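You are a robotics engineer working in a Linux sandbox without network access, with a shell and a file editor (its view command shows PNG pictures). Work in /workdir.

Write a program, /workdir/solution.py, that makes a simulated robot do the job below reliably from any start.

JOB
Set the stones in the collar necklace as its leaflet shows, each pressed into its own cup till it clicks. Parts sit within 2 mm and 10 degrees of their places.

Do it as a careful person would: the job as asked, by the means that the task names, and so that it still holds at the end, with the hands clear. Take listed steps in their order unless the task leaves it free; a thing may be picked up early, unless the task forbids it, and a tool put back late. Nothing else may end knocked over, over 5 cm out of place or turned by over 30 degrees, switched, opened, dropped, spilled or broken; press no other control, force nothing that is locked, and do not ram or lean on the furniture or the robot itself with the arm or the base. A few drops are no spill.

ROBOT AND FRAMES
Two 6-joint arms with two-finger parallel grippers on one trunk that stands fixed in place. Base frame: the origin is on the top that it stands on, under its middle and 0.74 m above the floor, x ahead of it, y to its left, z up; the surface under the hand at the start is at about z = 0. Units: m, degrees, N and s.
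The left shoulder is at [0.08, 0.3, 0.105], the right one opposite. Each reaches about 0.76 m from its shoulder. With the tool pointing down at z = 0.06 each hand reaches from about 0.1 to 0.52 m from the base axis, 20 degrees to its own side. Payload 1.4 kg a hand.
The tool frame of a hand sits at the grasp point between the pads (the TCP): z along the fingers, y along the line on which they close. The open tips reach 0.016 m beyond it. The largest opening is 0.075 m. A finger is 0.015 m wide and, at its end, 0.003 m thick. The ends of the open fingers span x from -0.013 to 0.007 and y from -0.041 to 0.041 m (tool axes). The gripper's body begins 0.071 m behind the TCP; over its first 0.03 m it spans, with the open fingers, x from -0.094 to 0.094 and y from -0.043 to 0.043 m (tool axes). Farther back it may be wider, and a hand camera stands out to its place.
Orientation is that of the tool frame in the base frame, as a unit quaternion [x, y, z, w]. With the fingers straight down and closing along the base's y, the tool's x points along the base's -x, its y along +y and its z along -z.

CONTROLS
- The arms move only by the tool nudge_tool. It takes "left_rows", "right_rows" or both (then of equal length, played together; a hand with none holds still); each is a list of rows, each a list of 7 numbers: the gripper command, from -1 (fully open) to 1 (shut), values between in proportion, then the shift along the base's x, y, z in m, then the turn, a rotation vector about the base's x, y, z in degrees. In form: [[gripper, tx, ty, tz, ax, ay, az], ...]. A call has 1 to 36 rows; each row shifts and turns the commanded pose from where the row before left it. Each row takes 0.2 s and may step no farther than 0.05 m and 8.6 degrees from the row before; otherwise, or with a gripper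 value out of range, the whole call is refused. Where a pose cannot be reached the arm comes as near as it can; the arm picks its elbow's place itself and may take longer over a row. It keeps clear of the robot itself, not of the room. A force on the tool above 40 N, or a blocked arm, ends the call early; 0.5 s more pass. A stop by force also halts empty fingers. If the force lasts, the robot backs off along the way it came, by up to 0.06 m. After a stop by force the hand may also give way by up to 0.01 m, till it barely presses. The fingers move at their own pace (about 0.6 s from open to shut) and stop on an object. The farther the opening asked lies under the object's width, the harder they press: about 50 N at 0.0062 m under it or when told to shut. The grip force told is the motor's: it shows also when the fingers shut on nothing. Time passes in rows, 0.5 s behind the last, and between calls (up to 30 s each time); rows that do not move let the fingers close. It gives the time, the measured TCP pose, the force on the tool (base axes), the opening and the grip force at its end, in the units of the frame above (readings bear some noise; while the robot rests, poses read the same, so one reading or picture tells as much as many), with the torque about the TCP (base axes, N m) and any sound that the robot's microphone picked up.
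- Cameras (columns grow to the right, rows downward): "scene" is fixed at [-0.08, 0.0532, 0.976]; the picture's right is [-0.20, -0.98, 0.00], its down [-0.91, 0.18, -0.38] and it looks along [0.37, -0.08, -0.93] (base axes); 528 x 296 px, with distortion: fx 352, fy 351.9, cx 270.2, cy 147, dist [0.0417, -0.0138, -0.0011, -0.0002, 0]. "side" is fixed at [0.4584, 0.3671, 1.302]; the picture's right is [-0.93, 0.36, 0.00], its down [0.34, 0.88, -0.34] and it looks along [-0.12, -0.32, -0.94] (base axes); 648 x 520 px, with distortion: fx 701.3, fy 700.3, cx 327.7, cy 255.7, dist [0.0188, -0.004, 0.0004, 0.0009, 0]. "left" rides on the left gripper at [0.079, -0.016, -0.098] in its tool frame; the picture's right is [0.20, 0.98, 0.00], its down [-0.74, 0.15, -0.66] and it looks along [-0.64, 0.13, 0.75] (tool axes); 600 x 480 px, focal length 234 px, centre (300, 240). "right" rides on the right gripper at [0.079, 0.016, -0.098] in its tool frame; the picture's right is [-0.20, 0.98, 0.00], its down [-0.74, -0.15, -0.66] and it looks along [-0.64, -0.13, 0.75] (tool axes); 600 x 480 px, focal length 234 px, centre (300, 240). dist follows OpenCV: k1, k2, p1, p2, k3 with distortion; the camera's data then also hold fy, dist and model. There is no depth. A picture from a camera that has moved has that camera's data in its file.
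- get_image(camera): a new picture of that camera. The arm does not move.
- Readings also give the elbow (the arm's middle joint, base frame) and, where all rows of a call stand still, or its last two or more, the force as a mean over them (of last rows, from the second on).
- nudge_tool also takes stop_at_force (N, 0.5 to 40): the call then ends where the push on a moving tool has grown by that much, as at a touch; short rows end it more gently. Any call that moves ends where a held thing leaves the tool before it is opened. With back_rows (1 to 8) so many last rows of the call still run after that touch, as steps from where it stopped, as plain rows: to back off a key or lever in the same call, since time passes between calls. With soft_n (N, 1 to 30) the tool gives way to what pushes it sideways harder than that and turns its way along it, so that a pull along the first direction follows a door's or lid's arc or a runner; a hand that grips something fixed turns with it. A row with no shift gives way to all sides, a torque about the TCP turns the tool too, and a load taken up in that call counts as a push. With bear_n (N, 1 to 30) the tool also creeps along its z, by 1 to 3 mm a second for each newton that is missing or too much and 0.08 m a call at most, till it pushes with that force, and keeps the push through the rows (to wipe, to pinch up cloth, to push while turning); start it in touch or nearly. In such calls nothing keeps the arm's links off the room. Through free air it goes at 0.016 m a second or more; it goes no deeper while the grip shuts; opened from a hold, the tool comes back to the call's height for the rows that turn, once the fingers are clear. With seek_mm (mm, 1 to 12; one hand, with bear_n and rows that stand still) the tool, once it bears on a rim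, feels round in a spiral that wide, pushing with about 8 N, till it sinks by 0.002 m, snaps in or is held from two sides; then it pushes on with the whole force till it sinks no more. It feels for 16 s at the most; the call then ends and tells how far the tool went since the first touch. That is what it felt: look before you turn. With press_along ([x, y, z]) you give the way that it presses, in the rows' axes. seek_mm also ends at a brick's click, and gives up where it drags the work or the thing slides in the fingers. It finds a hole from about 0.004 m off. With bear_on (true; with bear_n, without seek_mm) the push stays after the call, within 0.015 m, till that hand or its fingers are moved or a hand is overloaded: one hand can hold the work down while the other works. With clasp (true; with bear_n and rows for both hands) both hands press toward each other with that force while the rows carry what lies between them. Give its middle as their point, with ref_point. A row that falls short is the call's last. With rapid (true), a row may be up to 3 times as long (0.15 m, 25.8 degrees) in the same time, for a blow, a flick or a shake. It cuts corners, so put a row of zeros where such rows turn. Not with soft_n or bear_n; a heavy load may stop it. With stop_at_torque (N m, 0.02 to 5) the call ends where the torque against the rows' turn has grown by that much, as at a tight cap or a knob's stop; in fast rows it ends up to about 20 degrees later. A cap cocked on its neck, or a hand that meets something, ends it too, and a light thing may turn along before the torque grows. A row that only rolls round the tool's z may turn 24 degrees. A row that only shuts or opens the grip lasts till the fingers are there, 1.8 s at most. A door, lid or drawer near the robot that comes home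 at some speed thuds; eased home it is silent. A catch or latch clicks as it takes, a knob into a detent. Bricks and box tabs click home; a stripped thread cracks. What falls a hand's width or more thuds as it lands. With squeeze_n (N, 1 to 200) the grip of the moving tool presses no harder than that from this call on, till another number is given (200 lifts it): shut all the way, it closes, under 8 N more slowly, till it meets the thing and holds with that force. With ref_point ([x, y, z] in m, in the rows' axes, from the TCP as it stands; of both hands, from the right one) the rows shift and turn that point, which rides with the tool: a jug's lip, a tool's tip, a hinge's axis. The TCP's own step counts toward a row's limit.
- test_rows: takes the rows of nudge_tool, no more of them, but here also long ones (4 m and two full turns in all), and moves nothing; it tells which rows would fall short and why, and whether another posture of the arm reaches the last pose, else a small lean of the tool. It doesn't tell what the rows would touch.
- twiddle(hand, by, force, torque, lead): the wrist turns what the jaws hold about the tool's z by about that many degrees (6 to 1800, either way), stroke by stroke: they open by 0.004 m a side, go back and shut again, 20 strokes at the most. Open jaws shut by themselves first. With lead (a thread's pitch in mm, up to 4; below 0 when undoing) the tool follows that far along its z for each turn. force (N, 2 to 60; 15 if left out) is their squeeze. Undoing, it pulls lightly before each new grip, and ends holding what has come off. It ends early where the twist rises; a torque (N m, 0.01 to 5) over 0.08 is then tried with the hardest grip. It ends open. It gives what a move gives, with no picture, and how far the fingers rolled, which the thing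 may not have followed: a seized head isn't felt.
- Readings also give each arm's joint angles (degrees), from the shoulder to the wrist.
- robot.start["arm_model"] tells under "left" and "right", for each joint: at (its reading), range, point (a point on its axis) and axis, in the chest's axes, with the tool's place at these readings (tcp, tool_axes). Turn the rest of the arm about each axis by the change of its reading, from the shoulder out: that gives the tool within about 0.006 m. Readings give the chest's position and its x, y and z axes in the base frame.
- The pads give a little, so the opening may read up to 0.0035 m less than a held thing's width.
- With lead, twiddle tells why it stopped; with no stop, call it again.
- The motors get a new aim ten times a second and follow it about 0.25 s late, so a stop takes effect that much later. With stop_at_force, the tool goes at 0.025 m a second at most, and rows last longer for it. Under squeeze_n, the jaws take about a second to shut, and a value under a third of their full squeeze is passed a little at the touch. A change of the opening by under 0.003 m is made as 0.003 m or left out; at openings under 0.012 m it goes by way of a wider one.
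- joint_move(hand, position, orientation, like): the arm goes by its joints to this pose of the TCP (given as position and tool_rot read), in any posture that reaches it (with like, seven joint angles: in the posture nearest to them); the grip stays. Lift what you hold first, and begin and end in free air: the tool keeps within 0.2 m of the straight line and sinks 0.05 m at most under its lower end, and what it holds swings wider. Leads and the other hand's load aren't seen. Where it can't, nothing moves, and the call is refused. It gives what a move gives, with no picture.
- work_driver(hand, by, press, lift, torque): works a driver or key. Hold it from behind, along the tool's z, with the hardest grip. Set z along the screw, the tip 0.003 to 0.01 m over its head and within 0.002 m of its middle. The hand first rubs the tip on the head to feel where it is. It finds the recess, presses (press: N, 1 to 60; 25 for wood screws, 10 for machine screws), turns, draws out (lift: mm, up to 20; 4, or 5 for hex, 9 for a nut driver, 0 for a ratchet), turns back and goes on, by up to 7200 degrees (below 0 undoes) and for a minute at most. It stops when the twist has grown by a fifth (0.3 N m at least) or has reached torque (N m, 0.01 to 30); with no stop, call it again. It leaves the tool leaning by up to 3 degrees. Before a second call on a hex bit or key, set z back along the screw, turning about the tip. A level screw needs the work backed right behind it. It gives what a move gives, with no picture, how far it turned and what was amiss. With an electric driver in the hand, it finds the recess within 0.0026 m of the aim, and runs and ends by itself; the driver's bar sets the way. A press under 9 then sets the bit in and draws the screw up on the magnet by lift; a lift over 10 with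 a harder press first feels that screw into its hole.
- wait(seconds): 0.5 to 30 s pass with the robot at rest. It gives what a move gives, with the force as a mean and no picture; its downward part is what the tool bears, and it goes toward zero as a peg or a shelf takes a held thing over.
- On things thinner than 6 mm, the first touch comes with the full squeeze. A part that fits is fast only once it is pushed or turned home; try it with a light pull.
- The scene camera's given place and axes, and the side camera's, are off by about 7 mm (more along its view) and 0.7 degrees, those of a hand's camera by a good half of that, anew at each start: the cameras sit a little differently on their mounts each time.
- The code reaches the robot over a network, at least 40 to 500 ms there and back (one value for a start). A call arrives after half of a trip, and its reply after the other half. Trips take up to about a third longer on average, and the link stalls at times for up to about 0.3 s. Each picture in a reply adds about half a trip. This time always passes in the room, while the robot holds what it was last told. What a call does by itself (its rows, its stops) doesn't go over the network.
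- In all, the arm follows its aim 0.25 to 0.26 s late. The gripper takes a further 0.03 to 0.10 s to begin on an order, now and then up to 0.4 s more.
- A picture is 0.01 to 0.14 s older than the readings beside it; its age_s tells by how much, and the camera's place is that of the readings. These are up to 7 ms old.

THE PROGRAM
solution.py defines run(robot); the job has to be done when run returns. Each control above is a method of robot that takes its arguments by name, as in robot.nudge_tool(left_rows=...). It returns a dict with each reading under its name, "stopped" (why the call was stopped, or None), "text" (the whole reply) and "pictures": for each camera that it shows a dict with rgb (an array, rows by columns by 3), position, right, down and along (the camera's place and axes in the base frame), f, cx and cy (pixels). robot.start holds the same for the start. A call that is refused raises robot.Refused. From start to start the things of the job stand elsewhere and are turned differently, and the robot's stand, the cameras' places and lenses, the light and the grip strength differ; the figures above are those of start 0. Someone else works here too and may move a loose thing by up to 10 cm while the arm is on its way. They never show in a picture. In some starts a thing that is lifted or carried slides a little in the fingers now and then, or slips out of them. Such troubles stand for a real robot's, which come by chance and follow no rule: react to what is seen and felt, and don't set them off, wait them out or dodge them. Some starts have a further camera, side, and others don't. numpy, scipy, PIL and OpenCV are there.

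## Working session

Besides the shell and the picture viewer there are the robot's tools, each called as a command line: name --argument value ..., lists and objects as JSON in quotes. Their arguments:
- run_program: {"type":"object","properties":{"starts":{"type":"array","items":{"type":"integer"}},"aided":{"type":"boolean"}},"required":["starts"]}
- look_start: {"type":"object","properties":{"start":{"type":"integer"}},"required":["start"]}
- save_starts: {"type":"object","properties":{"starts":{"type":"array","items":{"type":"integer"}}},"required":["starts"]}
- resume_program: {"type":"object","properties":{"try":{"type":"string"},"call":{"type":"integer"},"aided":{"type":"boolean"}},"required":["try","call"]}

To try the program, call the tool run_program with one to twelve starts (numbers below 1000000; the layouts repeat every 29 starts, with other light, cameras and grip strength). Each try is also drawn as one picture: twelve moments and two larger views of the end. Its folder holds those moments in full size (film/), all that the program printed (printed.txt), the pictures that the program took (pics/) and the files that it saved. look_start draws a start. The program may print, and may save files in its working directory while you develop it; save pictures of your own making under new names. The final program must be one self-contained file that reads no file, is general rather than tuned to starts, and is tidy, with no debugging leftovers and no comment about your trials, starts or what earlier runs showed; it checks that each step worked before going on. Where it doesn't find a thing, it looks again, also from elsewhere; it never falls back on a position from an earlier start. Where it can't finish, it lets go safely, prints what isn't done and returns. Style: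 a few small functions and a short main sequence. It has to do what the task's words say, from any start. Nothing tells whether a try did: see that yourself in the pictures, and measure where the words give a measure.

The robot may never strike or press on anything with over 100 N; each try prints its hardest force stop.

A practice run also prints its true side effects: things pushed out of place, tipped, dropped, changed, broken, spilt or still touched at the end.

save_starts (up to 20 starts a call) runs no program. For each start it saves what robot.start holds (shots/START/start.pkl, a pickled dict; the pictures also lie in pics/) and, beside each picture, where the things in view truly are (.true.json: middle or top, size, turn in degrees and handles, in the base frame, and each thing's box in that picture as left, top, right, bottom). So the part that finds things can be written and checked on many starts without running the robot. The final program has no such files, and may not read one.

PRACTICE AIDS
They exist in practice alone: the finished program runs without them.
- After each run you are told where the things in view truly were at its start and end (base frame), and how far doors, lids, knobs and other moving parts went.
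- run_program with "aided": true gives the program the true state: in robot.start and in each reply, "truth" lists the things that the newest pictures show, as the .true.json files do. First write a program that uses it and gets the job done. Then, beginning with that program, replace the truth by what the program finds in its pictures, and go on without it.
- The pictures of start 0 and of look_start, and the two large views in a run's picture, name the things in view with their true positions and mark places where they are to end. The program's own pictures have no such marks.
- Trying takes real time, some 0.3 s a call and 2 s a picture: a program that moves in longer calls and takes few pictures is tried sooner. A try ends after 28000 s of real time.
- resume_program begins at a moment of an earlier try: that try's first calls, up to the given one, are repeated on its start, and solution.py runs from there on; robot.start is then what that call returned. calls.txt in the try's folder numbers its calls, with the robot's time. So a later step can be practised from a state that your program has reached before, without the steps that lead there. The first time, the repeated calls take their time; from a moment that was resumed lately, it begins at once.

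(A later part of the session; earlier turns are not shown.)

```bash
cd /workdir && wc -l *.py && cat core.py
```

```text
   112 ba.py
   555 core.py
   510 core_v1.py
   685 core_v2.py
    34 dev.py
    31 errm.py
    19 errm2.py
    26 fingerba.py
    48 fingerba2.py
    30 fitdev_old.py
   294 hand.py
   242 hand_v1.py
   386 job.py
   330 job_v1.py
    42 kin.py
    12 mont.py
     9 plot.py
     7 show.py
    13 showc.py
    13 solution.py
   230 stones.py
   226 stones_v1.py
     4 stub.py
    13 stub_near.py
    63 survey.py
    10 tl.py
    28 vis.py
   127 xdev.py
    41 xdev_old.py
  4140 total
import cv2
import numpy as np
from scipy.interpolate import CubicSpline
from scipy.spatial.transform import Rotation

MM = 1e-3
UP, LEVEL = np.array([0.0, 0.0, 1.0]), np.array([1.0, 1.0, 0.0])


# ---------------------------------------------------------------- geometry

def rot(vectors):
    vectors = np.asarray(vectors, float)
    return Rotation.from_rotvec(np.nan_to_num(vectors).reshape(-1, 3)).as_matrix().reshape(vectors.shape + (3,))


def frame(R=np.eye(3), p=(0, 0, 0)):
    T = np.zeros(np.broadcast_shapes(np.shape(R)[:-2], np.shape(p)[:-1]) + (4, 4))
    T[..., :3, :3], T[..., :3, 3], T[..., 3, 3] = R, p, 1
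    return T


def small(x):
    """The pose given by a shift and a rotation vector."""
    return frame(rot(x[3:6]), x[:3])


def turned(R, vectors):
    return (R @ np.asarray(vectors)[..., None])[..., 0]


def inv(T):
    back = np.swapaxes(T[..., :3, :3], -1, -2)
    return frame(back, -turned(back, T[..., :3, 3]))


def apply(T, points):
    """Points moved by one pose, or a list of points moved by each of many poses."""
    shift = T[..., None, :3, 3] if T.ndim > 2 else T[:3, 3]
    return np.asarray(points) @ np.swapaxes(T[..., :3, :3], -1, -2) + shift


def gap(A, B):
    """Shift and rotation vector that lead from pose B to pose A."""
    return np.r_[A[:3, 3] - B[:3, 3], Rotation.from_matrix(A[:3, :3] @ B[:3, :3].T).as_rotvec()]


def moved(T, shift=(0, 0, 0), turn=(0, 0, 0)):
    return frame(rot(turn) @ T[..., :3, :3], T[..., :3, 3] + shift)


def dot(a, b):
    return np.einsum('...i,...i', a, b)


def length(v):
    return np.sqrt(dot(v, v))


def swing(axis, a, b):
    """The angle about an axis that leads from a to b."""
    return np.arctan2(dot(axis, np.cross(a, b)), dot(a, b) - dot(axis, a) * dot(axis, b))


def unit(v):
    return v / np.maximum(np.linalg.norm(v, axis=-1, keepdims=True), 1e-12)


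def angle(a, b):
    return np.degrees(np.arccos(np.clip(dot(unit(a), unit(b)), -1, 1)))


def circle(degrees):
    a = np.radians(degrees)
    return np.stack([np.cos(a), np.sin(a)], -1)


def at_height(points, z):
    return np.c_[points, np.broadcast_to(z, len(points))]


def combinations(*values):
    return [grid.ravel() for grid in np.meshgrid(*values, indexing='ij')]


def spun(degrees):
    return rot(np.radians(degrees)[..., None] * UP)


def pointing(p, yaw, tilt=0.0):
    """A tool pose, fingers down; tilt swings them toward the heading yaw, away from the camera."""
    R = spun(yaw) @ rot(np.radians(tilt)[..., None] * [0, -1, 0])
    return frame(R @ np.diag([-1.0, 1.0, -1.0]), p)


# ---------------------------------------------------------------- the kit
# Poses are in the board's frame: origin on the table under its middle, x toward the leaflet.

BOARD_HALF = np.array([140, 260]) * MM
MAT_HALF = BOARD_HALF - 4.2 * MM
MAT_Z, BOARD_Z, PLATE_Z, RIM_Z = np.array([10, 10.6, 13.45, 17.15]) * MM
NECK = np.array([62 * MM, 0.0])
DISC_RADIUS = 58.4 * MM
PLATE_MIDDLE = np.array([-27 * MM, 0.0])
PLATE_RADII = np.array([88.94, 88.22, 86.68, 85.07, 84.07, 84.17, 85.37,
                        87.54, 90.43, 93.81, 97.5, 101.43, 105.47, 109]) * MM      # every 10 degrees

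# The leaflet's steps: colour, and the cup's distance and bearing from the neck's middle.
LEAFLET = [
    [('teal', 78, 0), ('red', 78, 23), ('red', 78, -23), ('teal', 78, 46), ('teal', 78, -46),
     ('white', 78, 69), ('white', 78, -69)],
    [('purple', 116, 19), ('purple', 116, -19), ('green', 114, 38), ('green', 114, -38)],
    [('pink', 161, 0), ('blue', 115, 0)],
]
CUT = dict(white='round', teal='round', red='round', green='square', purple='square', blue='oval', pink='drop')


def cup_place(distance, bearing):
    return NECK - distance * MM * circle(-bearing)


def girdle(cut):
    """Points along a stone's outline as it sits in its cup, and their outward normals."""
    if cut == 'round':
        normals = circle(np.arange(0, 360, 15))
        return 8 * MM * normals, normals
    if cut == 'oval':
        ring = circle(np.arange(0, 360, 11.25))
        return ring * [15 * MM, 11 * MM], unit(ring / [15, 11])
    if cut == 'square':
        normals = circle(np.repeat([45, 135, 225, 315], 5))
        along = np.tile(np.linspace(-5, 5, 5), 4)[:, None] * normals[:, ::-1] * [-1, 1]
        return (8.5 * normals + along) * MM, normals
    normals = circle(np.r_[[60] * 4, np.linspace(60, 300, 17), [300] * 4])
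    along = np.r_[-12, -9, -6, -3, [0] * 17, 3, 6, 9, 12][:, None] * normals[:, ::-1] * [-1, 1]
    return (9.5 * normals + along) * MM, normals


def plate_outline():
    knots = np.arange(-120, 121, 10)
    radius = CubicSpline(knots, PLATE_RADII[np.abs(knots) // 10])
    bearings = np.arange(-118, 119, 2)
    points = PLATE_MIDDLE - radius(bearings)[:, None] * circle(bearings)
    return points, unit(np.gradient(points, axis=0)[:, ::-1] * [1, -1])


def kit_edges():
    """Edges of board and collar: point, way toward the dark side, facing, dark band's height, on the collar?"""
    parts = []

    def add(points, z, darker, facing=0, band=0.0, on_collar=1):
        darker = np.broadcast_to(darker, points.shape)
        parts.append(np.c_[at_height(points, z), at_height(darker, 0), [[facing, band, on_collar]] * len(points)])

    for colour, *place in sum(LEAFLET, []):
        points, normals = girdle(CUT[colour])
        inner = cup_place(*place) + points + 0.27 * MM * normals
        add(inner, PLATE_Z, normals, -1, 3 * MM)
        add(inner + 2 * MM * normals, PLATE_Z, -normals, -1, 4 * MM)
        add(inner + 2 * MM * normals, RIM_Z, normals, 1, 4 * MM)
    points, normals = plate_outline()
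    add(points, PLATE_Z, normals)
    normals = circle(np.linspace(110, 250, 40))
    add(NECK + DISC_RADIUS * normals, RIM_Z, normals, on_collar=0)
    for normal, count in (([1, 0], 70), ([-1, 0], 70), ([0, 1], 40), ([0, -1], 40)):
        along = np.linspace(-0.95, 0.95, count)[:, None] * np.abs(normal[::-1])
        add((normal + along) * MAT_HALF, MAT_Z, -np.array(normal), on_collar=0)
    return np.vstack(parts)


EDGES = kit_edges()


# ---------------------------------------------------------------- pictures

FOCAL, CENTRE, SIZE = 234.0, np.array([299.5, 239.5]), np.array([600, 480])


def project(camera, points):
    """Pixels of points in a hand camera at the given pose."""
    local = apply(inv(camera), points)
    return local[..., :2] / np.maximum(local[..., 2:], 0.01) * FOCAL + CENTRE


def sample(image, pixels):
    u, v = pixels[..., 0].astype(np.float32), pixels[..., 1].astype(np.float32)
    return cv2.remap(image, u, v, cv2.INTER_CUBIC, borderMode=cv2.BORDER_REPLICATE)


def in_view(hidden, pixels, border=4):
    inside = ((pixels >= border) & (pixels < SIZE - border)).all(-1)
    u, v = np.moveaxis(np.clip(pixels, 0, SIZE - 1).astype(int), -1, 0)
    return inside & (hidden[v, u] == 0)


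def find_steps(image, pixels, normals, reach):
    """How far along each normal the image falls most steeply, and by what share of its brightness."""
    if not len(pixels):
        return np.zeros(0), np.zeros(0)
    t = np.arange(-reach - 1, reach + 1.01, 0.5)
    line = pixels[:, None] + t[None, :, None] * normals[:, None]
    profile = sum(sample(image, line + k * normals[:, None, ::-1] * [1, -1]) for k in (-1, 0, 1)) / 3
    fall = profile[:, :-2] - profile[:, 2:]
    k, i = np.argmax(fall[:, 1:-1], 1) + 1, np.arange(len(pixels))
    a, b, c = fall[i, k - 1], fall[i, k], fall[i, k + 1]
    offset = t[k + 1] + 0.5 * np.clip(0.5 * (a - c) / np.minimum(a - 2 * b + c, -1e-6), -0.5, 0.5)
    return offset, np.where((b >= a) & (b >= c), b, 0) / (np.abs(profile[i, k + 1]) + 10)


def picture_pose(picture):
    R = np.array([picture['right'], picture['down'], picture['along']]).T
    return frame(Rotation.from_matrix(R).as_matrix(), picture['position'])


def from_above(picture, points):
    """The colours that any camera's picture shows at base-frame points; zero outside it."""
    local = apply(inv(picture_pose(picture)), points)
    ray = local[..., :2] / np.maximum(local[..., 2:], 1e-3)
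    ray *= 1 + picture.get('dist', [0])[0] * (ray ** 2).sum(-1, keepdims=True)
    u, v = np.moveaxis(ray * picture['f'] + [picture['cx'], picture['cy']], -1, 0).astype(np.float32)
    return cv2.remap(cv2.blur(picture['rgb'], (3, 3)), u, v, cv2.INTER_LINEAR).astype(np.float32)


def find_board(pictures):
    """The board's rough pose in the base frame: where a gold patch lies amid a dark oblong."""
    cell = 4 * MM
    grid = np.stack(np.meshgrid(np.arange(-0.05, 0.8, cell), np.arange(-0.7, 0.7, cell), [MAT_Z], indexing='ij'), -1)
    grid, gold, dark = grid[:, :, 0], 0, 0
    for picture in pictures:
        rgb = from_above(picture, grid)
        level = rgb.mean(2) / np.percentile(picture['rgb'].mean(2), 90)
        warmth = (rgb[..., 0] - rgb[..., 2]) / (rgb.sum(2) + 1)
        gold = gold + ((warmth > 0.14) & (level > 0.45)).astype(np.float32)
        dark = dark + ((warmth < 0.1) & (level > 0.05) & (level < 0.5)).astype(np.float32)
    offsets = np.stack(np.meshgrid(*[np.arange(-80, 81) * cell] * 2, indexing='ij'), -1)
    best = (-np.inf, None)
    for yaw in np.radians(np.arange(-30, 31, 2)):
        local = offsets @ rot(yaw * UP)[:2, :2]
        collar = (np.linalg.norm(local - PLATE_MIDDLE, axis=2) < 0.088) | (np.linalg.norm(local - NECK, axis=2) < 0.06)
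        board = (np.abs(local) < MAT_HALF).all(2)
        around = (np.abs(local) < MAT_HALF + 0.025).all(2) & ~board
        mat = board & ~collar
        score = (cv2.filter2D(gold, -1, 3 * collar - mat.astype(np.float32))
                 + cv2.filter2D(dark, -1, mat.astype(np.float32) - collar - 2 * around))
        k = np.unravel_index(np.argmax(score), score.shape)
        if score[k] > best[0]:
            best = (score[k], frame(rot(yaw * UP), grid[k] * [1, 1, 0]))
    return best[1]


# ---------------------------------------------------------------- an arm's joints

JOINTS = [0, 1, 3, 4, 5, 6]
SQUARED = np.radians([0, 25, 75, 80, 90, 0])
FARTHEST_SWING = np.radians(105)      # what stands behind the arms is not known


class Chain:
    """An arm's nominal kinematics in the base frame: a turret, three parallel joints, a side joint and a roll."""

    def __init__(self, start, side):
        model, chest = start['arm_model'][side], np.array(start['chest position'])
        self.first = self.home = np.radians(model['at'])[JOINTS]
        self.limits = np.radians(model['range'])[JOINTS]
        self.limits[0] = np.clip(self.limits[0], -FARTHEST_SWING, FARTHEST_SWING)
        self.points = np.array(model['point'])[JOINTS] + chest
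        self.axes = unit(np.array(model['axis'])[JOINTS])
        self.tool = frame(Rotation.from_matrix(np.array(model['tool_axes']).T).as_matrix(), model['tcp'] + chest)
        self.tool, self.points, self.axes = self.links(SQUARED)
        self.home = SQUARED
        self.wrist = self.points[5] + self.axes[5] * dot(self.points[4] - self.points[5], self.axes[5])

    def links(self, q):
        """The tool's pose, and a point and direction of each joint's axis."""
        R, p, points, axes = np.eye(3), np.zeros(3), [], []
        for j in range(6):
            axes.append(turned(R, self.axes[j]) + 0 * q[..., :1])
            points.append(turned(R, self.points[j]) + p + 0 * q[..., :1])
            R = R @ rot(self.axes[j] * (q - self.home)[..., j, None])
            p = points[j] - turned(R, self.points[j])
        return frame(R, p) @ self.tool, np.stack(points, -2), np.stack(axes, -2)

    def pose(self, q):
        return self.links(q)[0]

    def solve(self, target):
        """The joint angles that give the target; NaN where it is out of reach."""
        (turret, across, _, _, side, roll), (foot, shoulder, elbow, knuckle) = self.axes, self.points[:4]
        motion = target @ inv(self.tool)
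        wrist = turned(motion[..., :3, :3], self.wrist) + motion[..., :3, 3]
        q0 = swing(turret, self.wrist - foot, wrist - foot)
        back = rot(-q0[..., None] * turret)
        R, wrist = back @ motion[..., :3, :3], foot + turned(back, wrist - foot)
        pitch = swing(across, roll, turned(R, roll))
        pitched = rot(pitch[..., None] * across)
        R = np.swapaxes(pitched, -1, -2) @ R
        q4 = swing(side, roll, turned(R, roll))
        q5 = swing(roll, side, turned(rot(-q4[..., None] * side) @ R, side))
        span = wrist + turned(pitched, knuckle - self.wrist) - shoulder
        upper, fore = elbow - shoulder, knuckle - elbow
        bend = (dot(span, span) - dot(upper, upper) - dot(fore, fore)) / (2 * length(upper) * length(fore))
        q2 = np.arccos(np.where(np.abs(bend) < 0.985, bend, np.nan)) - swing(across, upper, fore)
        q1 = swing(across, upper + turned(rot(q2[..., None] * across), fore), span)
        return self.home + np.stack([q0, q1, q2, pitch - q1 - q2, q4, q5], -1)

    def margin(self, q):
        """Degrees to the nearest joint limit."""
        return np.nan_to_num(np.degrees(np.minimum(q - self.limits[:, 0], self.limits[:, 1] - q).min(-1)), nan=-99)

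    def slopes(self, q):
        """How far each joint moves the TCP per radian."""
        pose, points, axes = self.links(q)
        return np.cross(axes, pose[..., None, :3, 3] - points)

    def levers(self, q):
        """The lever arms of the hand's weight about the joints."""
        pose, points, axes = self.links(q)
        return np.cross(apply(pose, [[-0.04, 0, -0.11]]) - points, axes)[..., 2]


# ---------------------------------------------------------------- where a hand truly is

BASE, OFFSET, SAG, MOUNT, PLAY, COLLAR = (slice(0, 6), slice(6, 12), slice(12, 18), slice(18, 24),
                                          slice(24, 30), slice(30, 33))
PLAY_SPREAD = np.radians([0.2, 0.12, 0.12, 0.18, 0.18, 0.12])
PRIOR_SPREAD = np.r_[0.008, 0.008, 0.002, np.radians([0.15, 0.15, 1.5]), np.radians([1.5] * 6),
                     np.radians([0.1, 2, 2, 8, 8, 0.1]), [4 * MM] * 3, np.radians([0.5] * 3),
                     PLAY_SPREAD, 0.3 * MM, 0.3 * MM, np.radians(0.2)]
JOLT_SPREAD = np.r_[MM, MM, 0, 0, 0, 0.003, np.zeros(24), MM, MM, 0.01]      # board and collar are loose
# A finger's tip, kink and root in the tool frame, from the pad's plane: inner front, outer front, inner back corner.
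FINGER = np.array([[[6.2, -0.2, 15.38], [6.2, 2.68, 15.38], [-5.37, -0.26, 15.38]],
                   [[6.2, 0.8, -11.73], [6.21, 7.47, -11.73], [-29.55, 0.86, -11.73]],
                   [[6.5, 2.9, -45.0], [6.54, 21.21, -45.0], [-60.56, 3.23, -45.0]]]) * MM


def finger(side, opening):
    return (FINGER + [0, opening / 2, 0]) * [1, side, 1]


def finger_edges(mount, opening):
    """Points on the fingers' outline in the tool frame, and their image normals toward the dark."""
    points, normals = [], []
    for side in (1, -1):
        tip, kink, root = finger(side, opening)
        lines = [(tip[1], kink[1], 10), (kink[1], root[1], 12), (tip[0], tip[1], 3)]
        if side * mount[1, 3] < opening / 2 - 4 * MM:
            lines += [(kink[2], tip[2], 8), (root[2], kink[2], 10)]
        for a, b, count in lines:
            t = np.linspace(0.15, 0.85, count) if count > 3 else np.full(count, 0.5)
            way = unit(np.diff(project(mount, np.array([a, b])), axis=0))
            points.append(a + t[:, None] * (b - a))
            normals.append(np.repeat(way[:, ::-1] * [-side, side], count, 0))
    return np.vstack(points), np.vstack(normals)


class Calibration:
    """Learns from pictures how an arm's readings relate to the board: a Kalman filter over edge offsets."""

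    def __init__(self, chain, board, mount):
        self.chain, self.nominal_base, self.nominal_mount = chain, inv(board), mount
        self.x, self.P = np.zeros(len(PRIOR_SPREAD)), np.diag(PRIOR_SPREAD ** 2)
        self.lever_at_home = chain.levers(chain.home)

    def slack(self, q, x):
        return x[OFFSET] + x[SAG] * (self.chain.levers(q) - self.lever_at_home) + x[PLAY]

    def base(self, x):
        return small(x[BASE]) @ self.nominal_base

    def tool(self, q, x):
        return self.base(x) @ self.chain.pose(q + self.slack(q, x))

    def mount(self, x):
        return self.nominal_mount @ small(x[MOUNT])

    def camera(self, q, x):
        return self.tool(q, x) @ self.mount(x)

    @staticmethod
    def collar(x):
        return frame(rot(x[COLLAR][2] * UP), np.r_[x[COLLAR][:2], 0])

    def joints(self, target):
        """The readings at which the tool is truly at the target."""
        q = self.chain.solve(inv(self.base(self.x)) @ target)
        return q - self.slack(q - self.slack(q, self.x), self.x)

    def slopes(self, pose, x):
        """How a pose that depends on the state changes with it, in the pose's own axes."""
        back = inv(pose(x))
        return np.array([gap(back @ pose(x + 1e-6 * e), np.eye(4)) / 1e-6 for e in np.eye(len(x))]).T

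    def update(self, measure, P, reach, noise):
        """Fits the state to what measure(x, reach) finds, narrowing the search. Gives the state and its spread."""
        x, weight = self.x.copy(), np.linalg.inv(P)
        for reach in [r for r in (24, 16, 10, 6, 4) if r < reach] + [2.5, 2, 1.5]:
            offsets, J = measure(x, reach)
            scale, step = max(reach / 4, 0.4), np.zeros_like(x)
            for _ in range(6):
                w = 1 / (1 + ((offsets - J @ step) / scale) ** 2) / (noise * scale) ** 2
                H = weight + J.T * w @ J
                step = np.linalg.solve(H, J.T * w @ offsets - weight @ (x - self.x))
            x += step
        return x, np.linalg.inv(H), np.abs(offsets - J @ step)

    def see_fingers(self, grey, opening):
        """Fits the camera's place on the hand to the fingers' outline. Tells whether that worked."""
        shades = 100 * np.log(grey / 20 + 1)

        def measure(x, reach):
            mount = self.mount(x)
            points, normals = finger_edges(mount, opening)
            offsets, falls = find_steps(shades if reach > 4 else grey, project(mount, points), normals, reach)
            J = pixel_slopes(mount, points, normals) @ self.slopes(self.mount, x)
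            return offsets[falls > 0.12], J[falls > 0.12]

        x, P, errors = self.update(measure, self.P, 25 if self.P[MOUNT, MOUNT][0, 0] > 4e-6 else 7, 1.5)
        if (errors < 0.5).sum() < 35:
            return False
        self.x, self.P = x, P
        return True

    def see_kit(self, grey, hidden, q, loaded=False):
        """Fits the pose of this picture. Gives the state for it and the number of edge points that agree."""
        slopes = [self.slopes(lambda x: self.camera(q, x), self.x),
                  self.slopes(lambda x: inv(self.collar(x)) @ self.camera(q, x), self.x)]

        def edges(x, reach):
            camera = self.camera(q, x)
            for on_collar, pose in enumerate((camera, inv(self.collar(x)) @ camera)):
                points, normals = visible_edges(EDGES[EDGES[:, 8] == on_collar], pose, hidden, reach)
                yield project(pose, points), normals, pixel_slopes(pose, points, normals) @ slopes[on_collar]

        def measure(x, reach):
            pixels, normals, J = (np.concatenate(part) for part in zip(*edges(x, reach)))
            offsets, falls = find_steps(grey, pixels, normals, reach)
            return offsets[falls > 0.1], J[falls > 0.1]

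        J = np.vstack([part[2] for part in edges(self.x, 1.5)])
        for jolt in (0.1, 1, 4) if len(J) > 120 else (0.1,) if len(J) > 15 else ():
            P = self.P + np.diag((jolt * JOLT_SPREAD) ** 2)
            P[PLAY, PLAY] = np.diag((PLAY_SPREAD * (6 if loaded else 1)) ** 2)
            x, fitted, errors = self.update(measure, P, 2 + 4 * np.sqrt(np.median(dot(J @ P, J))), 1.5)
            agreeing = int((errors < 0.4).sum())
            if agreeing > 0.55 * len(J) and (x - self.x) @ np.linalg.solve(P, x - self.x) < 40:
                if not loaded:
                    self.x, self.P = x.copy(), fitted
                    self.x[PLAY], self.P[PLAY, :], self.P[:, PLAY] = 0, 0, 0
                    self.P[PLAY, PLAY] = np.diag(PLAY_SPREAD ** 2)
                return x, agreeing
        return self.x.copy(), 0


def pixel_slopes(camera, points, normals):
    """How far the points' pixels move along the normals per shift and turn of the camera."""
    local = apply(inv(camera), points)
    depth = local[..., 2:]
    pull = FOCAL / depth * np.concatenate([normals, -dot(normals, local[..., :2])[..., None] / depth], -1)
    return np.concatenate([-pull, np.cross(pull, local)], -1)


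def visible_edges(edges, camera, hidden, reach):
    """The edge points worth seeking in this view, and their image normals toward the dark."""
    points, darker, facing, band, on_collar = edges[:, :3], edges[:, 3:6], *edges[:, 6:].T
    pixels, sight = project(camera, points), camera[:3, 3] - points
    normals = unit(project(camera, points + 1e-4 * np.cross(darker, UP)) - pixels)[:, ::-1] * [1, -1]
    normals *= np.sign(((project(camera, points + 1e-4 * darker) - pixels) * normals).sum(1))[:, None]
    toward = (sight * darker).sum(1)
    width = np.abs(((project(camera, points + band[:, None] * UP) - pixels) * normals).sum(1))
    wall = (facing * toward > 0) & (width > 2) & (reach < 3)
    outline = (facing == 0) & ((toward < 0) | (on_collar == 0) | (reach > 2))
    use = (wall | outline) & in_view(hidden, pixels) & (unit(sight)[:, 2] > 0.38) & (sight @ camera[:3, 2] < -0.03)
    return points[use], normals[use]


def covered(camera, solids, grow):
    """The pixels that convex solids cover."""
    mask = np.zeros(SIZE[::-1], np.uint8)
    for corners in solids:
        cv2.fillConvexPoly(mask, cv2.convexHull(np.rint(project(camera, corners)).astype(np.int32)), 1)
    return cv2.dilate(mask, cv2.getStructuringElement(cv2.MORPH_ELLIPSE, (2 * grow + 1,) * 2))


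def hand_mask(mount, opening, grow=3):
    """The pixels that the gripper covers in its own camera."""
    parts = [np.array([[x, y, z] for x in (-0.09, 0.008) for y in (-0.068, 0.068) for z in (-0.06, -0.1)])]
    for side in (1, -1):
        tip, kink, root = finger(side, opening)
        parts += [np.r_[tip, kink], np.r_[kink, root, root + [0, side * 0.007, -0.02]]]
    return covered(mount, parts, grow)


def read_pose(reply, side):
    return frame(Rotation.from_quat(reply[side + '_tool_rot']).as_matrix(), reply[side + '_position'])


# ---------------------------------------------------------------- room to move

LEAFLET_FOOT, LEAFLET_FACE = np.array([0.172, 0, 0]), np.array([-0.81, 0, 0.587])
BASKET = np.array([0, -0.55, 0]), np.array([0.25, 0.13, 0.09])
PINS = np.array([[-27, 99], [-27, -99]]) * MM
ARM_FEET = np.array([[0.06, 0.3, 0], [0.06, -0.3, 0]])
BODY = np.array([[x, y, z] for x in (-0.094, -0.05, 0) for y in (-0.043, 0, 0.043) for z in (-0.071, -0.101)]
                + [[x, y, z] for x in (0.05, 0.094) for y in (-0.03, 0.03) for z in (-0.071, -0.101, -0.125)]
                + [[x, y, z] for x in (-0.03, 0.015) for y in (-0.068, 0.068) for z in (-0.09, -0.13)])


def solid(*excess):
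    """Distance to a solid, from how far a point lies beyond each pair of its faces."""
    return np.sqrt(sum(np.maximum(part, 0) ** 2 for part in excess)) + np.minimum(np.max(excess, 0), 0)


def box_distance(points, middle, half):
    return solid(*np.moveaxis(np.abs(points - middle) - half, -1, 0))


def post_distance(points, middle, radius, height):
    return solid(length(points[..., :2] - middle[:2]) - radius, points[..., 2] - height)


def plate_radius(points):
    x, y = np.moveaxis(points[..., :2] - PLATE_MIDDLE, -1, 0)
    return np.interp(np.degrees(np.arctan2(np.abs(y), -x)), np.arange(0, 131, 10), PLATE_RADII)


def ground_distance(points, plate_z=PLATE_Z):
    """Distance to the table and to the board with the collar, taken as a flat plate."""
    return np.min([points[..., 2], box_distance(points, 0, np.r_[BOARD_HALF, BOARD_Z]),
                   post_distance(points, PLATE_MIDDLE, plate_radius(points), plate_z),
                   post_distance(points, NECK, DISC_RADIUS, RIM_Z)], 0)


def fixture_distance(points, board):
    """Distance to the leaflet, the basket, the camera's pole, the collar's holders and the arms' feet."""
    based = apply(board, points)
    return np.min([(points - LEAFLET_FOOT) @ LEAFLET_FACE, box_distance(points, *BASKET),
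                   post_distance(based, np.zeros(2), 0.05, 1), post_distance(points, NECK, DISC_RADIUS, 0.02)]
                  + [post_distance(points, pin, 0.004, 0.025) for pin in PINS]
                  + [post_distance(based, foot, 0.035, 0.05) for foot in ARM_FEET]
                  + [box_distance(based, foot, [0.04, 0.1, 0.015]) for foot in ARM_FEET], 0)


def hand_skin():
    """Points on the shut hand in the tool frame, how they move as it opens, and the room that each is to have."""
    points, spread = [BODY], [0 * BODY]
    for side in (1, -1):
        tip, kink, root = finger(side, 0)
        for inner, outer, back in np.r_[np.linspace(tip, kink, 6), np.linspace(kink, root, 3)[1:]]:
            points += [np.linspace(inner, back, 3), np.linspace(outer, back + [0, side * 3 * MM, 0], 3)]
            spread += [[[0, side / 2, 0]] * 6]
    points = np.vstack(points)
    return points, np.vstack(spread), 1.2 * MM + 0.07 * length(points[:, ::2] - FINGER[0, :, ::2].mean(0))


HAND, HAND_SPREAD, HAND_ROOM = hand_skin()
```

```bash
cd /workdir && cat hand.py
```

```text
from survey import *

# ---------------------------------------------------------------- a hand

STICTION = np.radians([0.2, 0.7, 0.6, 0.4, 0.5, 0.4])
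TUCKED = np.radians([0, 0, 90, 80, 90, 0])
PARKED = np.radians([-45, -15, 100, 80, 90, 0])
BALLS, BALL_GAPS = np.array([[80, -19, -119], [-18, 46, -60], [-18, -35, -60]]) * MM, np.array([63, 77, 80]) * MM
WIDEST = 0.075
RANDOM = np.random.default_rng(0)


class View:
    """A hand camera's picture with the poses that go with it."""

    def __init__(self, rgb, tool, mount, hidden, agreeing):
        self.light, self.tint = tints(rgb)
        self.white = np.percentile(self.light[::4, ::4], 90)
        self.tool, self.camera, self.hidden, self.agreeing = tool, tool @ mount, hidden, agreeing
        self.doubt = 0.5 + 1.2 * np.exp(-agreeing / 50)      # pixels


class Hand:
    def __init__(self, robot, side, board, stones):
        self.robot, self.side, self.reply, self.stones = robot, side, robot.start, stones
        self.chain = Chain(robot.start, side)
        self.aim = self.q = self.chain.first
        self.opening, self.snaps = WIDEST, 0
        self.held = None      # a stone whose pose is in the tool frame
        self.forget(board)

    def forget(self, board):
        """Begins to learn anew where the hand is, from the board's rough pose."""
        start = self.robot.start
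        mount = inv(read_pose(start, self.side)) @ picture_pose(start['pictures'][self.side])
        self.calibration, self.knows_fingers = Calibration(self.chain, board, mount), False

    def learn_fingers(self):
        """Finds the camera's place on the hand, from the fingers against the table."""
        for heading in (22, 50, -10, 80):
            if not self.knows_fingers and self.travel(self.around_foot(0.2, 68, 0.09, heading, -5)):
                seen = []
                for opening in (0.03, WIDEST):
                    self.set_opening(opening)
                    seen.append(self.calibration.see_fingers(self.picture().mean(2, dtype=np.float32), self.width()))
                self.knows_fingers = all(seen)

    def listen(self, reply):
        """Counts the stones that click in, less those that pop out."""
        heard = str(reply.get('heard'))
        self.snaps += ('snap' in heard or 'click' in heard) - ('pop' in heard)
        return reply

    def call(self, name, **arguments):
        self.reply = self.listen(getattr(self.robot, name)(**arguments))
        self.q = self.chain.solve(read_pose(self.reply, self.side))

    def width(self):
        return self.reply[self.side + '_grip_width']

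    def holding(self):
        """Whether fingers told to shut have stopped on something."""
        return self.width() > 10 * MM

    def pose(self, q=None):
        return self.calibration.tool(self.q if q is None else q, self.calibration.x)

    def joints(self, target):
        return self.calibration.joints(target)

    def board(self):
        return inv(self.calibration.base(self.calibration.x))

    def collar(self):
        return self.calibration.collar(self.calibration.x)

    def outward(self, place):
        """The level way from the arm's foot to a place."""
        return (place - apply(inv(self.board()), self.chain.points[0])) * LEVEL

    def reach(self, place):
        return length(self.outward(place))

    def clearance(self, points, but=None):
        """How far each point is from all that is known, but for one stone."""
        if len(points) > 500 and points.ndim > 2:
            return np.concatenate([self.clearance(part, but) for part in np.array_split(points, 2)])
        distances = np.minimum(ground_distance(points, RIM_Z), fixture_distance(points, self.board()))
        low = points[..., 2] < 0.07
        for stone in self.stones:
            if stone is not but:
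                distances[low] = np.minimum(distances[low], post_distance(points[low], *stone.post()))
        return distances

    def room(self, poses):
        """The room to spare around the hand and its load at each of these poses."""
        load = self.held.corners()[::3] if self.held else HAND[:0]
        skin = np.r_[HAND + max(self.opening, self.width()) * HAND_SPREAD, load]
        return (self.clearance(apply(poses, skin)) - np.r_[HAND_ROOM, [2 * MM] * len(load)]).min(-1)

    def gap_to_arm(self, q):
        """Roughly how far camera and gripper are from their own upper arm in each posture."""
        poses, points, _ = self.chain.links(q)
        balls = apply(poses, BALLS * [1, 1 if self.side == 'left' else -1, 1]) - points[:, 1, None]
        along = unit(points[:, 2] - points[:, 1])[:, None]
        return (length(balls - np.maximum(dot(balls, along), 0)[..., None] * along) - BALL_GAPS).min(-1)

    def effort(self, poses, openings, but=None):
        """How awkward it is to work at each pose, for want of room or of joint travel; endless where it can't be."""
        q, effort = self.joints(poses), np.full(len(poses), np.inf)
        margin = np.minimum(self.chain.margin(q), self.chain.margin(self.joints(moved(poses, 0.03 * UP))))
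        fit = margin > 2.5
        points = apply(poses[fit], HAND + np.broadcast_to(openings, len(poses))[fit, None, None] * HAND_SPREAD)
        room = (self.clearance(points, but) - HAND_ROOM).min(-1)
        crowding = np.exp(-self.gap_to_arm(q[fit]) / (7 * MM))
        stretch = np.exp((q[fit, 2] - np.radians(25)) / -0.3)
        effort[fit] = np.where(room > 0, 4 * np.exp(-room / (2 * MM)) + 4 * np.exp(-margin[fit] / 8)
                               + 12 * crowding + 4 * stretch, np.inf)
        return effort

    def rows(self, path, rest=0):
        poses = self.chain.pose(np.array([self.aim, *path]))
        steps = [gap(b, a) for a, b in zip(poses, poses[1:])] + [np.zeros(6)] * rest
        grip = float(np.clip(1 - 2 * self.opening / WIDEST, -1, 1))
        return [[grip, *step[:3].tolist(), *np.degrees(step[3:]).tolist()] for step in steps]

    def play(self, path, rest=0, **options):
        """Runs through joint postures, a row each. Tells whether all of them ran."""
        rows = self.rows(path, rest)
        for k in range(0, len(rows), 36):
            self.call('nudge_tool', **{self.side + '_rows': rows[k:k + 36]}, **options)
            if self.reply['stopped']:
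                self.aim = self.q
                return False
        self.aim = path[-1] if len(path) else self.aim
        return True

    def anchor(self):
        """In free air, brings the robot's command back in step with the aim, after stops and pushes."""
        pose = self.chain.pose(self.aim)
        try:
            self.call('joint_move', hand=self.side, position=pose[:3, 3].tolist(), like=self.reply[self.side + '_joint angles'],
                      orientation=Rotation.from_matrix(pose[:3, :3]).as_quat().tolist())
        except self.robot.Refused:
            self.aim = self.q

    def press(self, forces):
        """Presses down with each force in turn till something clicks; then eases off."""
        snaps = self.snaps
        for force in forces:
            if self.snaps > snaps or not self.play([], rest=12, bear_n=force, press_along=[0, 0, -1]):
                break
        self.play([], rest=18, bear_n=2, soft_n=3, press_along=[0, 0, -1])
        self.aim = self.q

    def objection(self, path):
        """What the robot finds wrong with this path, where it leads near the robot itself; else nothing."""
        tcp = self.chain.pose(np.array(path))[:, :3, 3]
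        if length((tcp[:, None] - ARM_FEET)[..., :2]).min() > 0.26 and length(tcp[:, :2]).min() > 0.2:
            return ''
        rows = self.rows([path[k] for k in np.unique(np.linspace(0, len(path) - 1, 36).astype(int))])
        return self.robot.test_rows(**{self.side + '_rows': rows})['text'].partition('fall short')[2]

    def between(self, a, b, step=0.03):
        """Postures evenly spaced from a to b."""
        poses = self.chain.pose(np.linspace(a, b, 7))
        steps = np.array([gap(p, o) for o, p in zip(poses, poses[1:])])
        count = 6 * max(length(steps[:, :3]).max() / step, np.degrees(length(steps[:, 3:]).max()) / 7.5)
        return list(np.linspace(a, b, int(count) + 2)[1:])

    def route(self, q, beyond=()):
        """Postures that lead to q through free air, or None. The postures beyond have to be allowed too."""
        if self.chain.margin(np.array([q, *beyond])).min() < 1:
            return None
        spare = min(self.room(self.pose(np.array([self.aim, q]))).min(), 0.012) - 2 * MM
        for share in (0, 0.1, 0.2, 0.35, 0.6, 1):
            stops = [end + share * (TUCKED - end) * [0, 1, 1, 1, 1, 0] for end in (self.aim, q)]
            stops = [self.aim, *stops, q] if share else stops
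            path = sum((self.between(a, b) for a, b in zip(stops, stops[1:])), [])
            objection = self.objection([*path, *beyond]) if self.room(self.pose(np.array(path))).min() > spare else 'no room'
            if not objection or 'no clear posture' in objection:
                return None if objection else path
        return None

    def travel(self, target):
        """Goes to a pose in free air. Tells whether it got there."""
        path = self.route(self.joints(target)) if self.room(target) > 0 else None
        return path is not None and self.play(path, rest=3)

    def choose(self, targets, ways_in, costs):
        """The cheapest target that has a route to where its way in begins: its index and that route."""
        postures, costs = self.joints(targets), costs + RANDOM.uniform(0, 0.5, len(costs))
        for _ in range(80):
            if not np.isfinite(costs).any():
                break
            k = np.argmin(costs)
            path = self.route(self.joints(moved(targets[k], -ways_in[k])), [postures[k]])
            if path is not None:
                return k, path
            costs[length(postures - postures[k]) < 0.06] = np.inf
        return None, None

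    def line(self, target, step=8 * MM):
        """Postures along the straight way to a pose nearby, as far as they can be reached."""
        start = self.pose(self.aim)
        way = gap(target, start)
        shares = np.linspace(0, 1, int(max(length(way[:3]) / step, length(way[3:]) / 0.1)) + 2)[1:, None]
        path = self.joints(moved(start, shares * way[:3], shares * way[3:]))
        return list(path[np.cumprod(self.chain.margin(path) > 0.3) > 0])

    def shift(self, by, rest=0):
        return self.play(self.line(moved(self.pose(self.aim), by)), rest)

    def lift_off(self):
        """Rises straight up from a touch."""
        self.play(self.line(moved(self.pose(), 0.025 * UP)), rest=3)
        self.anchor()

    def shiver(self, path, sizes):
        """The path with a swing about it: as that dies, the sticking joints end near the middle of their friction."""
        levers = self.chain.slopes(path[-1]) * STICTION[:, None] * [1, 1, 2]
        signs = min(((1, 1, a, b, c, 1) for a in (1, -1) for b in (1, -1) for c in (1, -1)),
                    key=lambda s: length(s @ levers))
        low, high = self.chain.limits.T
        return [np.clip(q + STICTION * signs * size * (-1) ** k, low + 0.01, high - 0.01)
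                for k, (q, size) in enumerate(zip(path, sizes))]

    def ease_to(self, target):
        path = [self.aim, *self.line(target)]
        return self.play(path[1:-1] + self.shiver(path[-1:] * 15, np.linspace(2.2, 0, 15)), rest=1)

    def settle(self, target, tolerance, tries=5):
        """Comes to rest at a pose nearby, checked by eye. Gives the last view, or None where it was stopped."""
        goal = target
        for gain in (0.8, 0.6, 0.5, 0.4, 0.4)[:tries]:
            if not self.ease_to(goal):
                return None
            view = self.look()
            error = gap(target, view.tool)
            if length(error[:3] / tolerance) < 1:
                break
            goal = moved(goal, gain * error[:3], 0.5 * gain * error[3:])
        return view

    def picture(self):
        picture = self.listen(self.robot.get_image(camera=self.side))['pictures'][self.side]
        self.q = self.chain.solve(picture_pose(picture) @ inv(self.calibration.nominal_mount))
        return picture['rgb']

    def look(self, touching=False):
        rgb, c = self.picture(), self.calibration
        hidden = hand_mask(c.mount(c.x), self.width())
        solids = [stone.corners() for stone in self.stones]
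        solids += [apply(self.pose(), self.held.corners())] if self.held else []
        camera = c.camera(self.q, c.x)
        solids = [solid for solid in solids if apply(inv(camera), solid)[:, 2].min() > 0.02]
        x, agreeing = c.see_kit(rgb.mean(2, dtype=np.float32), hidden | covered(camera, solids, 3), self.q, touching)
        return View(rgb, c.tool(self.q, x), c.mount(x), hidden, agreeing)

    def look_around(self, place, count, earlier=()):
        """Close views of a place from different sides."""
        offset, yaw, tilt = combinations(range(7), np.arange(0, 360, 24), [-30, -5, 15, 32])
        poses = pointing(place + at_height(0.045 * (offset > 0)[:, None] * circle(60 * offset), 0.045), yaw, tilt)
        mount, postures = self.calibration.mount(self.calibration.x), self.joints(poses)
        sights, self.opening = (poses @ mount)[:, :3, 3] - place, WIDEST
        shown = in_view(hand_mask(mount, self.opening, 30), project(poses @ mount, [place])[:, 0], 50)
        usable = shown & (self.chain.margin(postures) > 3)
        usable[usable] = self.room(poses[usable]) > 6 * MM
        views = []
        for _ in range(25):
            if len(views) == count or not usable.any():
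                break
            novelty = np.min([angle(sights, view.camera[:3, 3] - place) for view in [*earlier, *views]]
                             + [np.full(len(poses), 60)], 0)
            worth = novelty - 300 * length(sights) - 0.12 * np.degrees(np.abs(postures - self.aim).max(1))
            k = np.argmax(np.where(usable, worth, -np.inf))
            if self.travel(poses[k]):
                views.append(self.look())
            usable &= length(postures - postures[k]) > 0.4
        return views

    def around_foot(self, reach, bearing, height, heading, tilt):
        """A pose given from the arm's foot, with angles counted toward the other arm."""
        inward = -1 if self.side == 'left' else 1
        place = np.r_[self.chain.points[0, :2] + reach * circle(inward * bearing), height]
        return inv(self.board()) @ pointing(place, inward * (bearing + heading), tilt)

    def set_opening(self, opening, rest=4):
        self.opening = opening
        return self.play([], rest)

    def park(self):
        path = self.route(PARKED) if np.abs(self.aim - PARKED).max() > 0.01 else []
        return path is not None and self.play(path)
```

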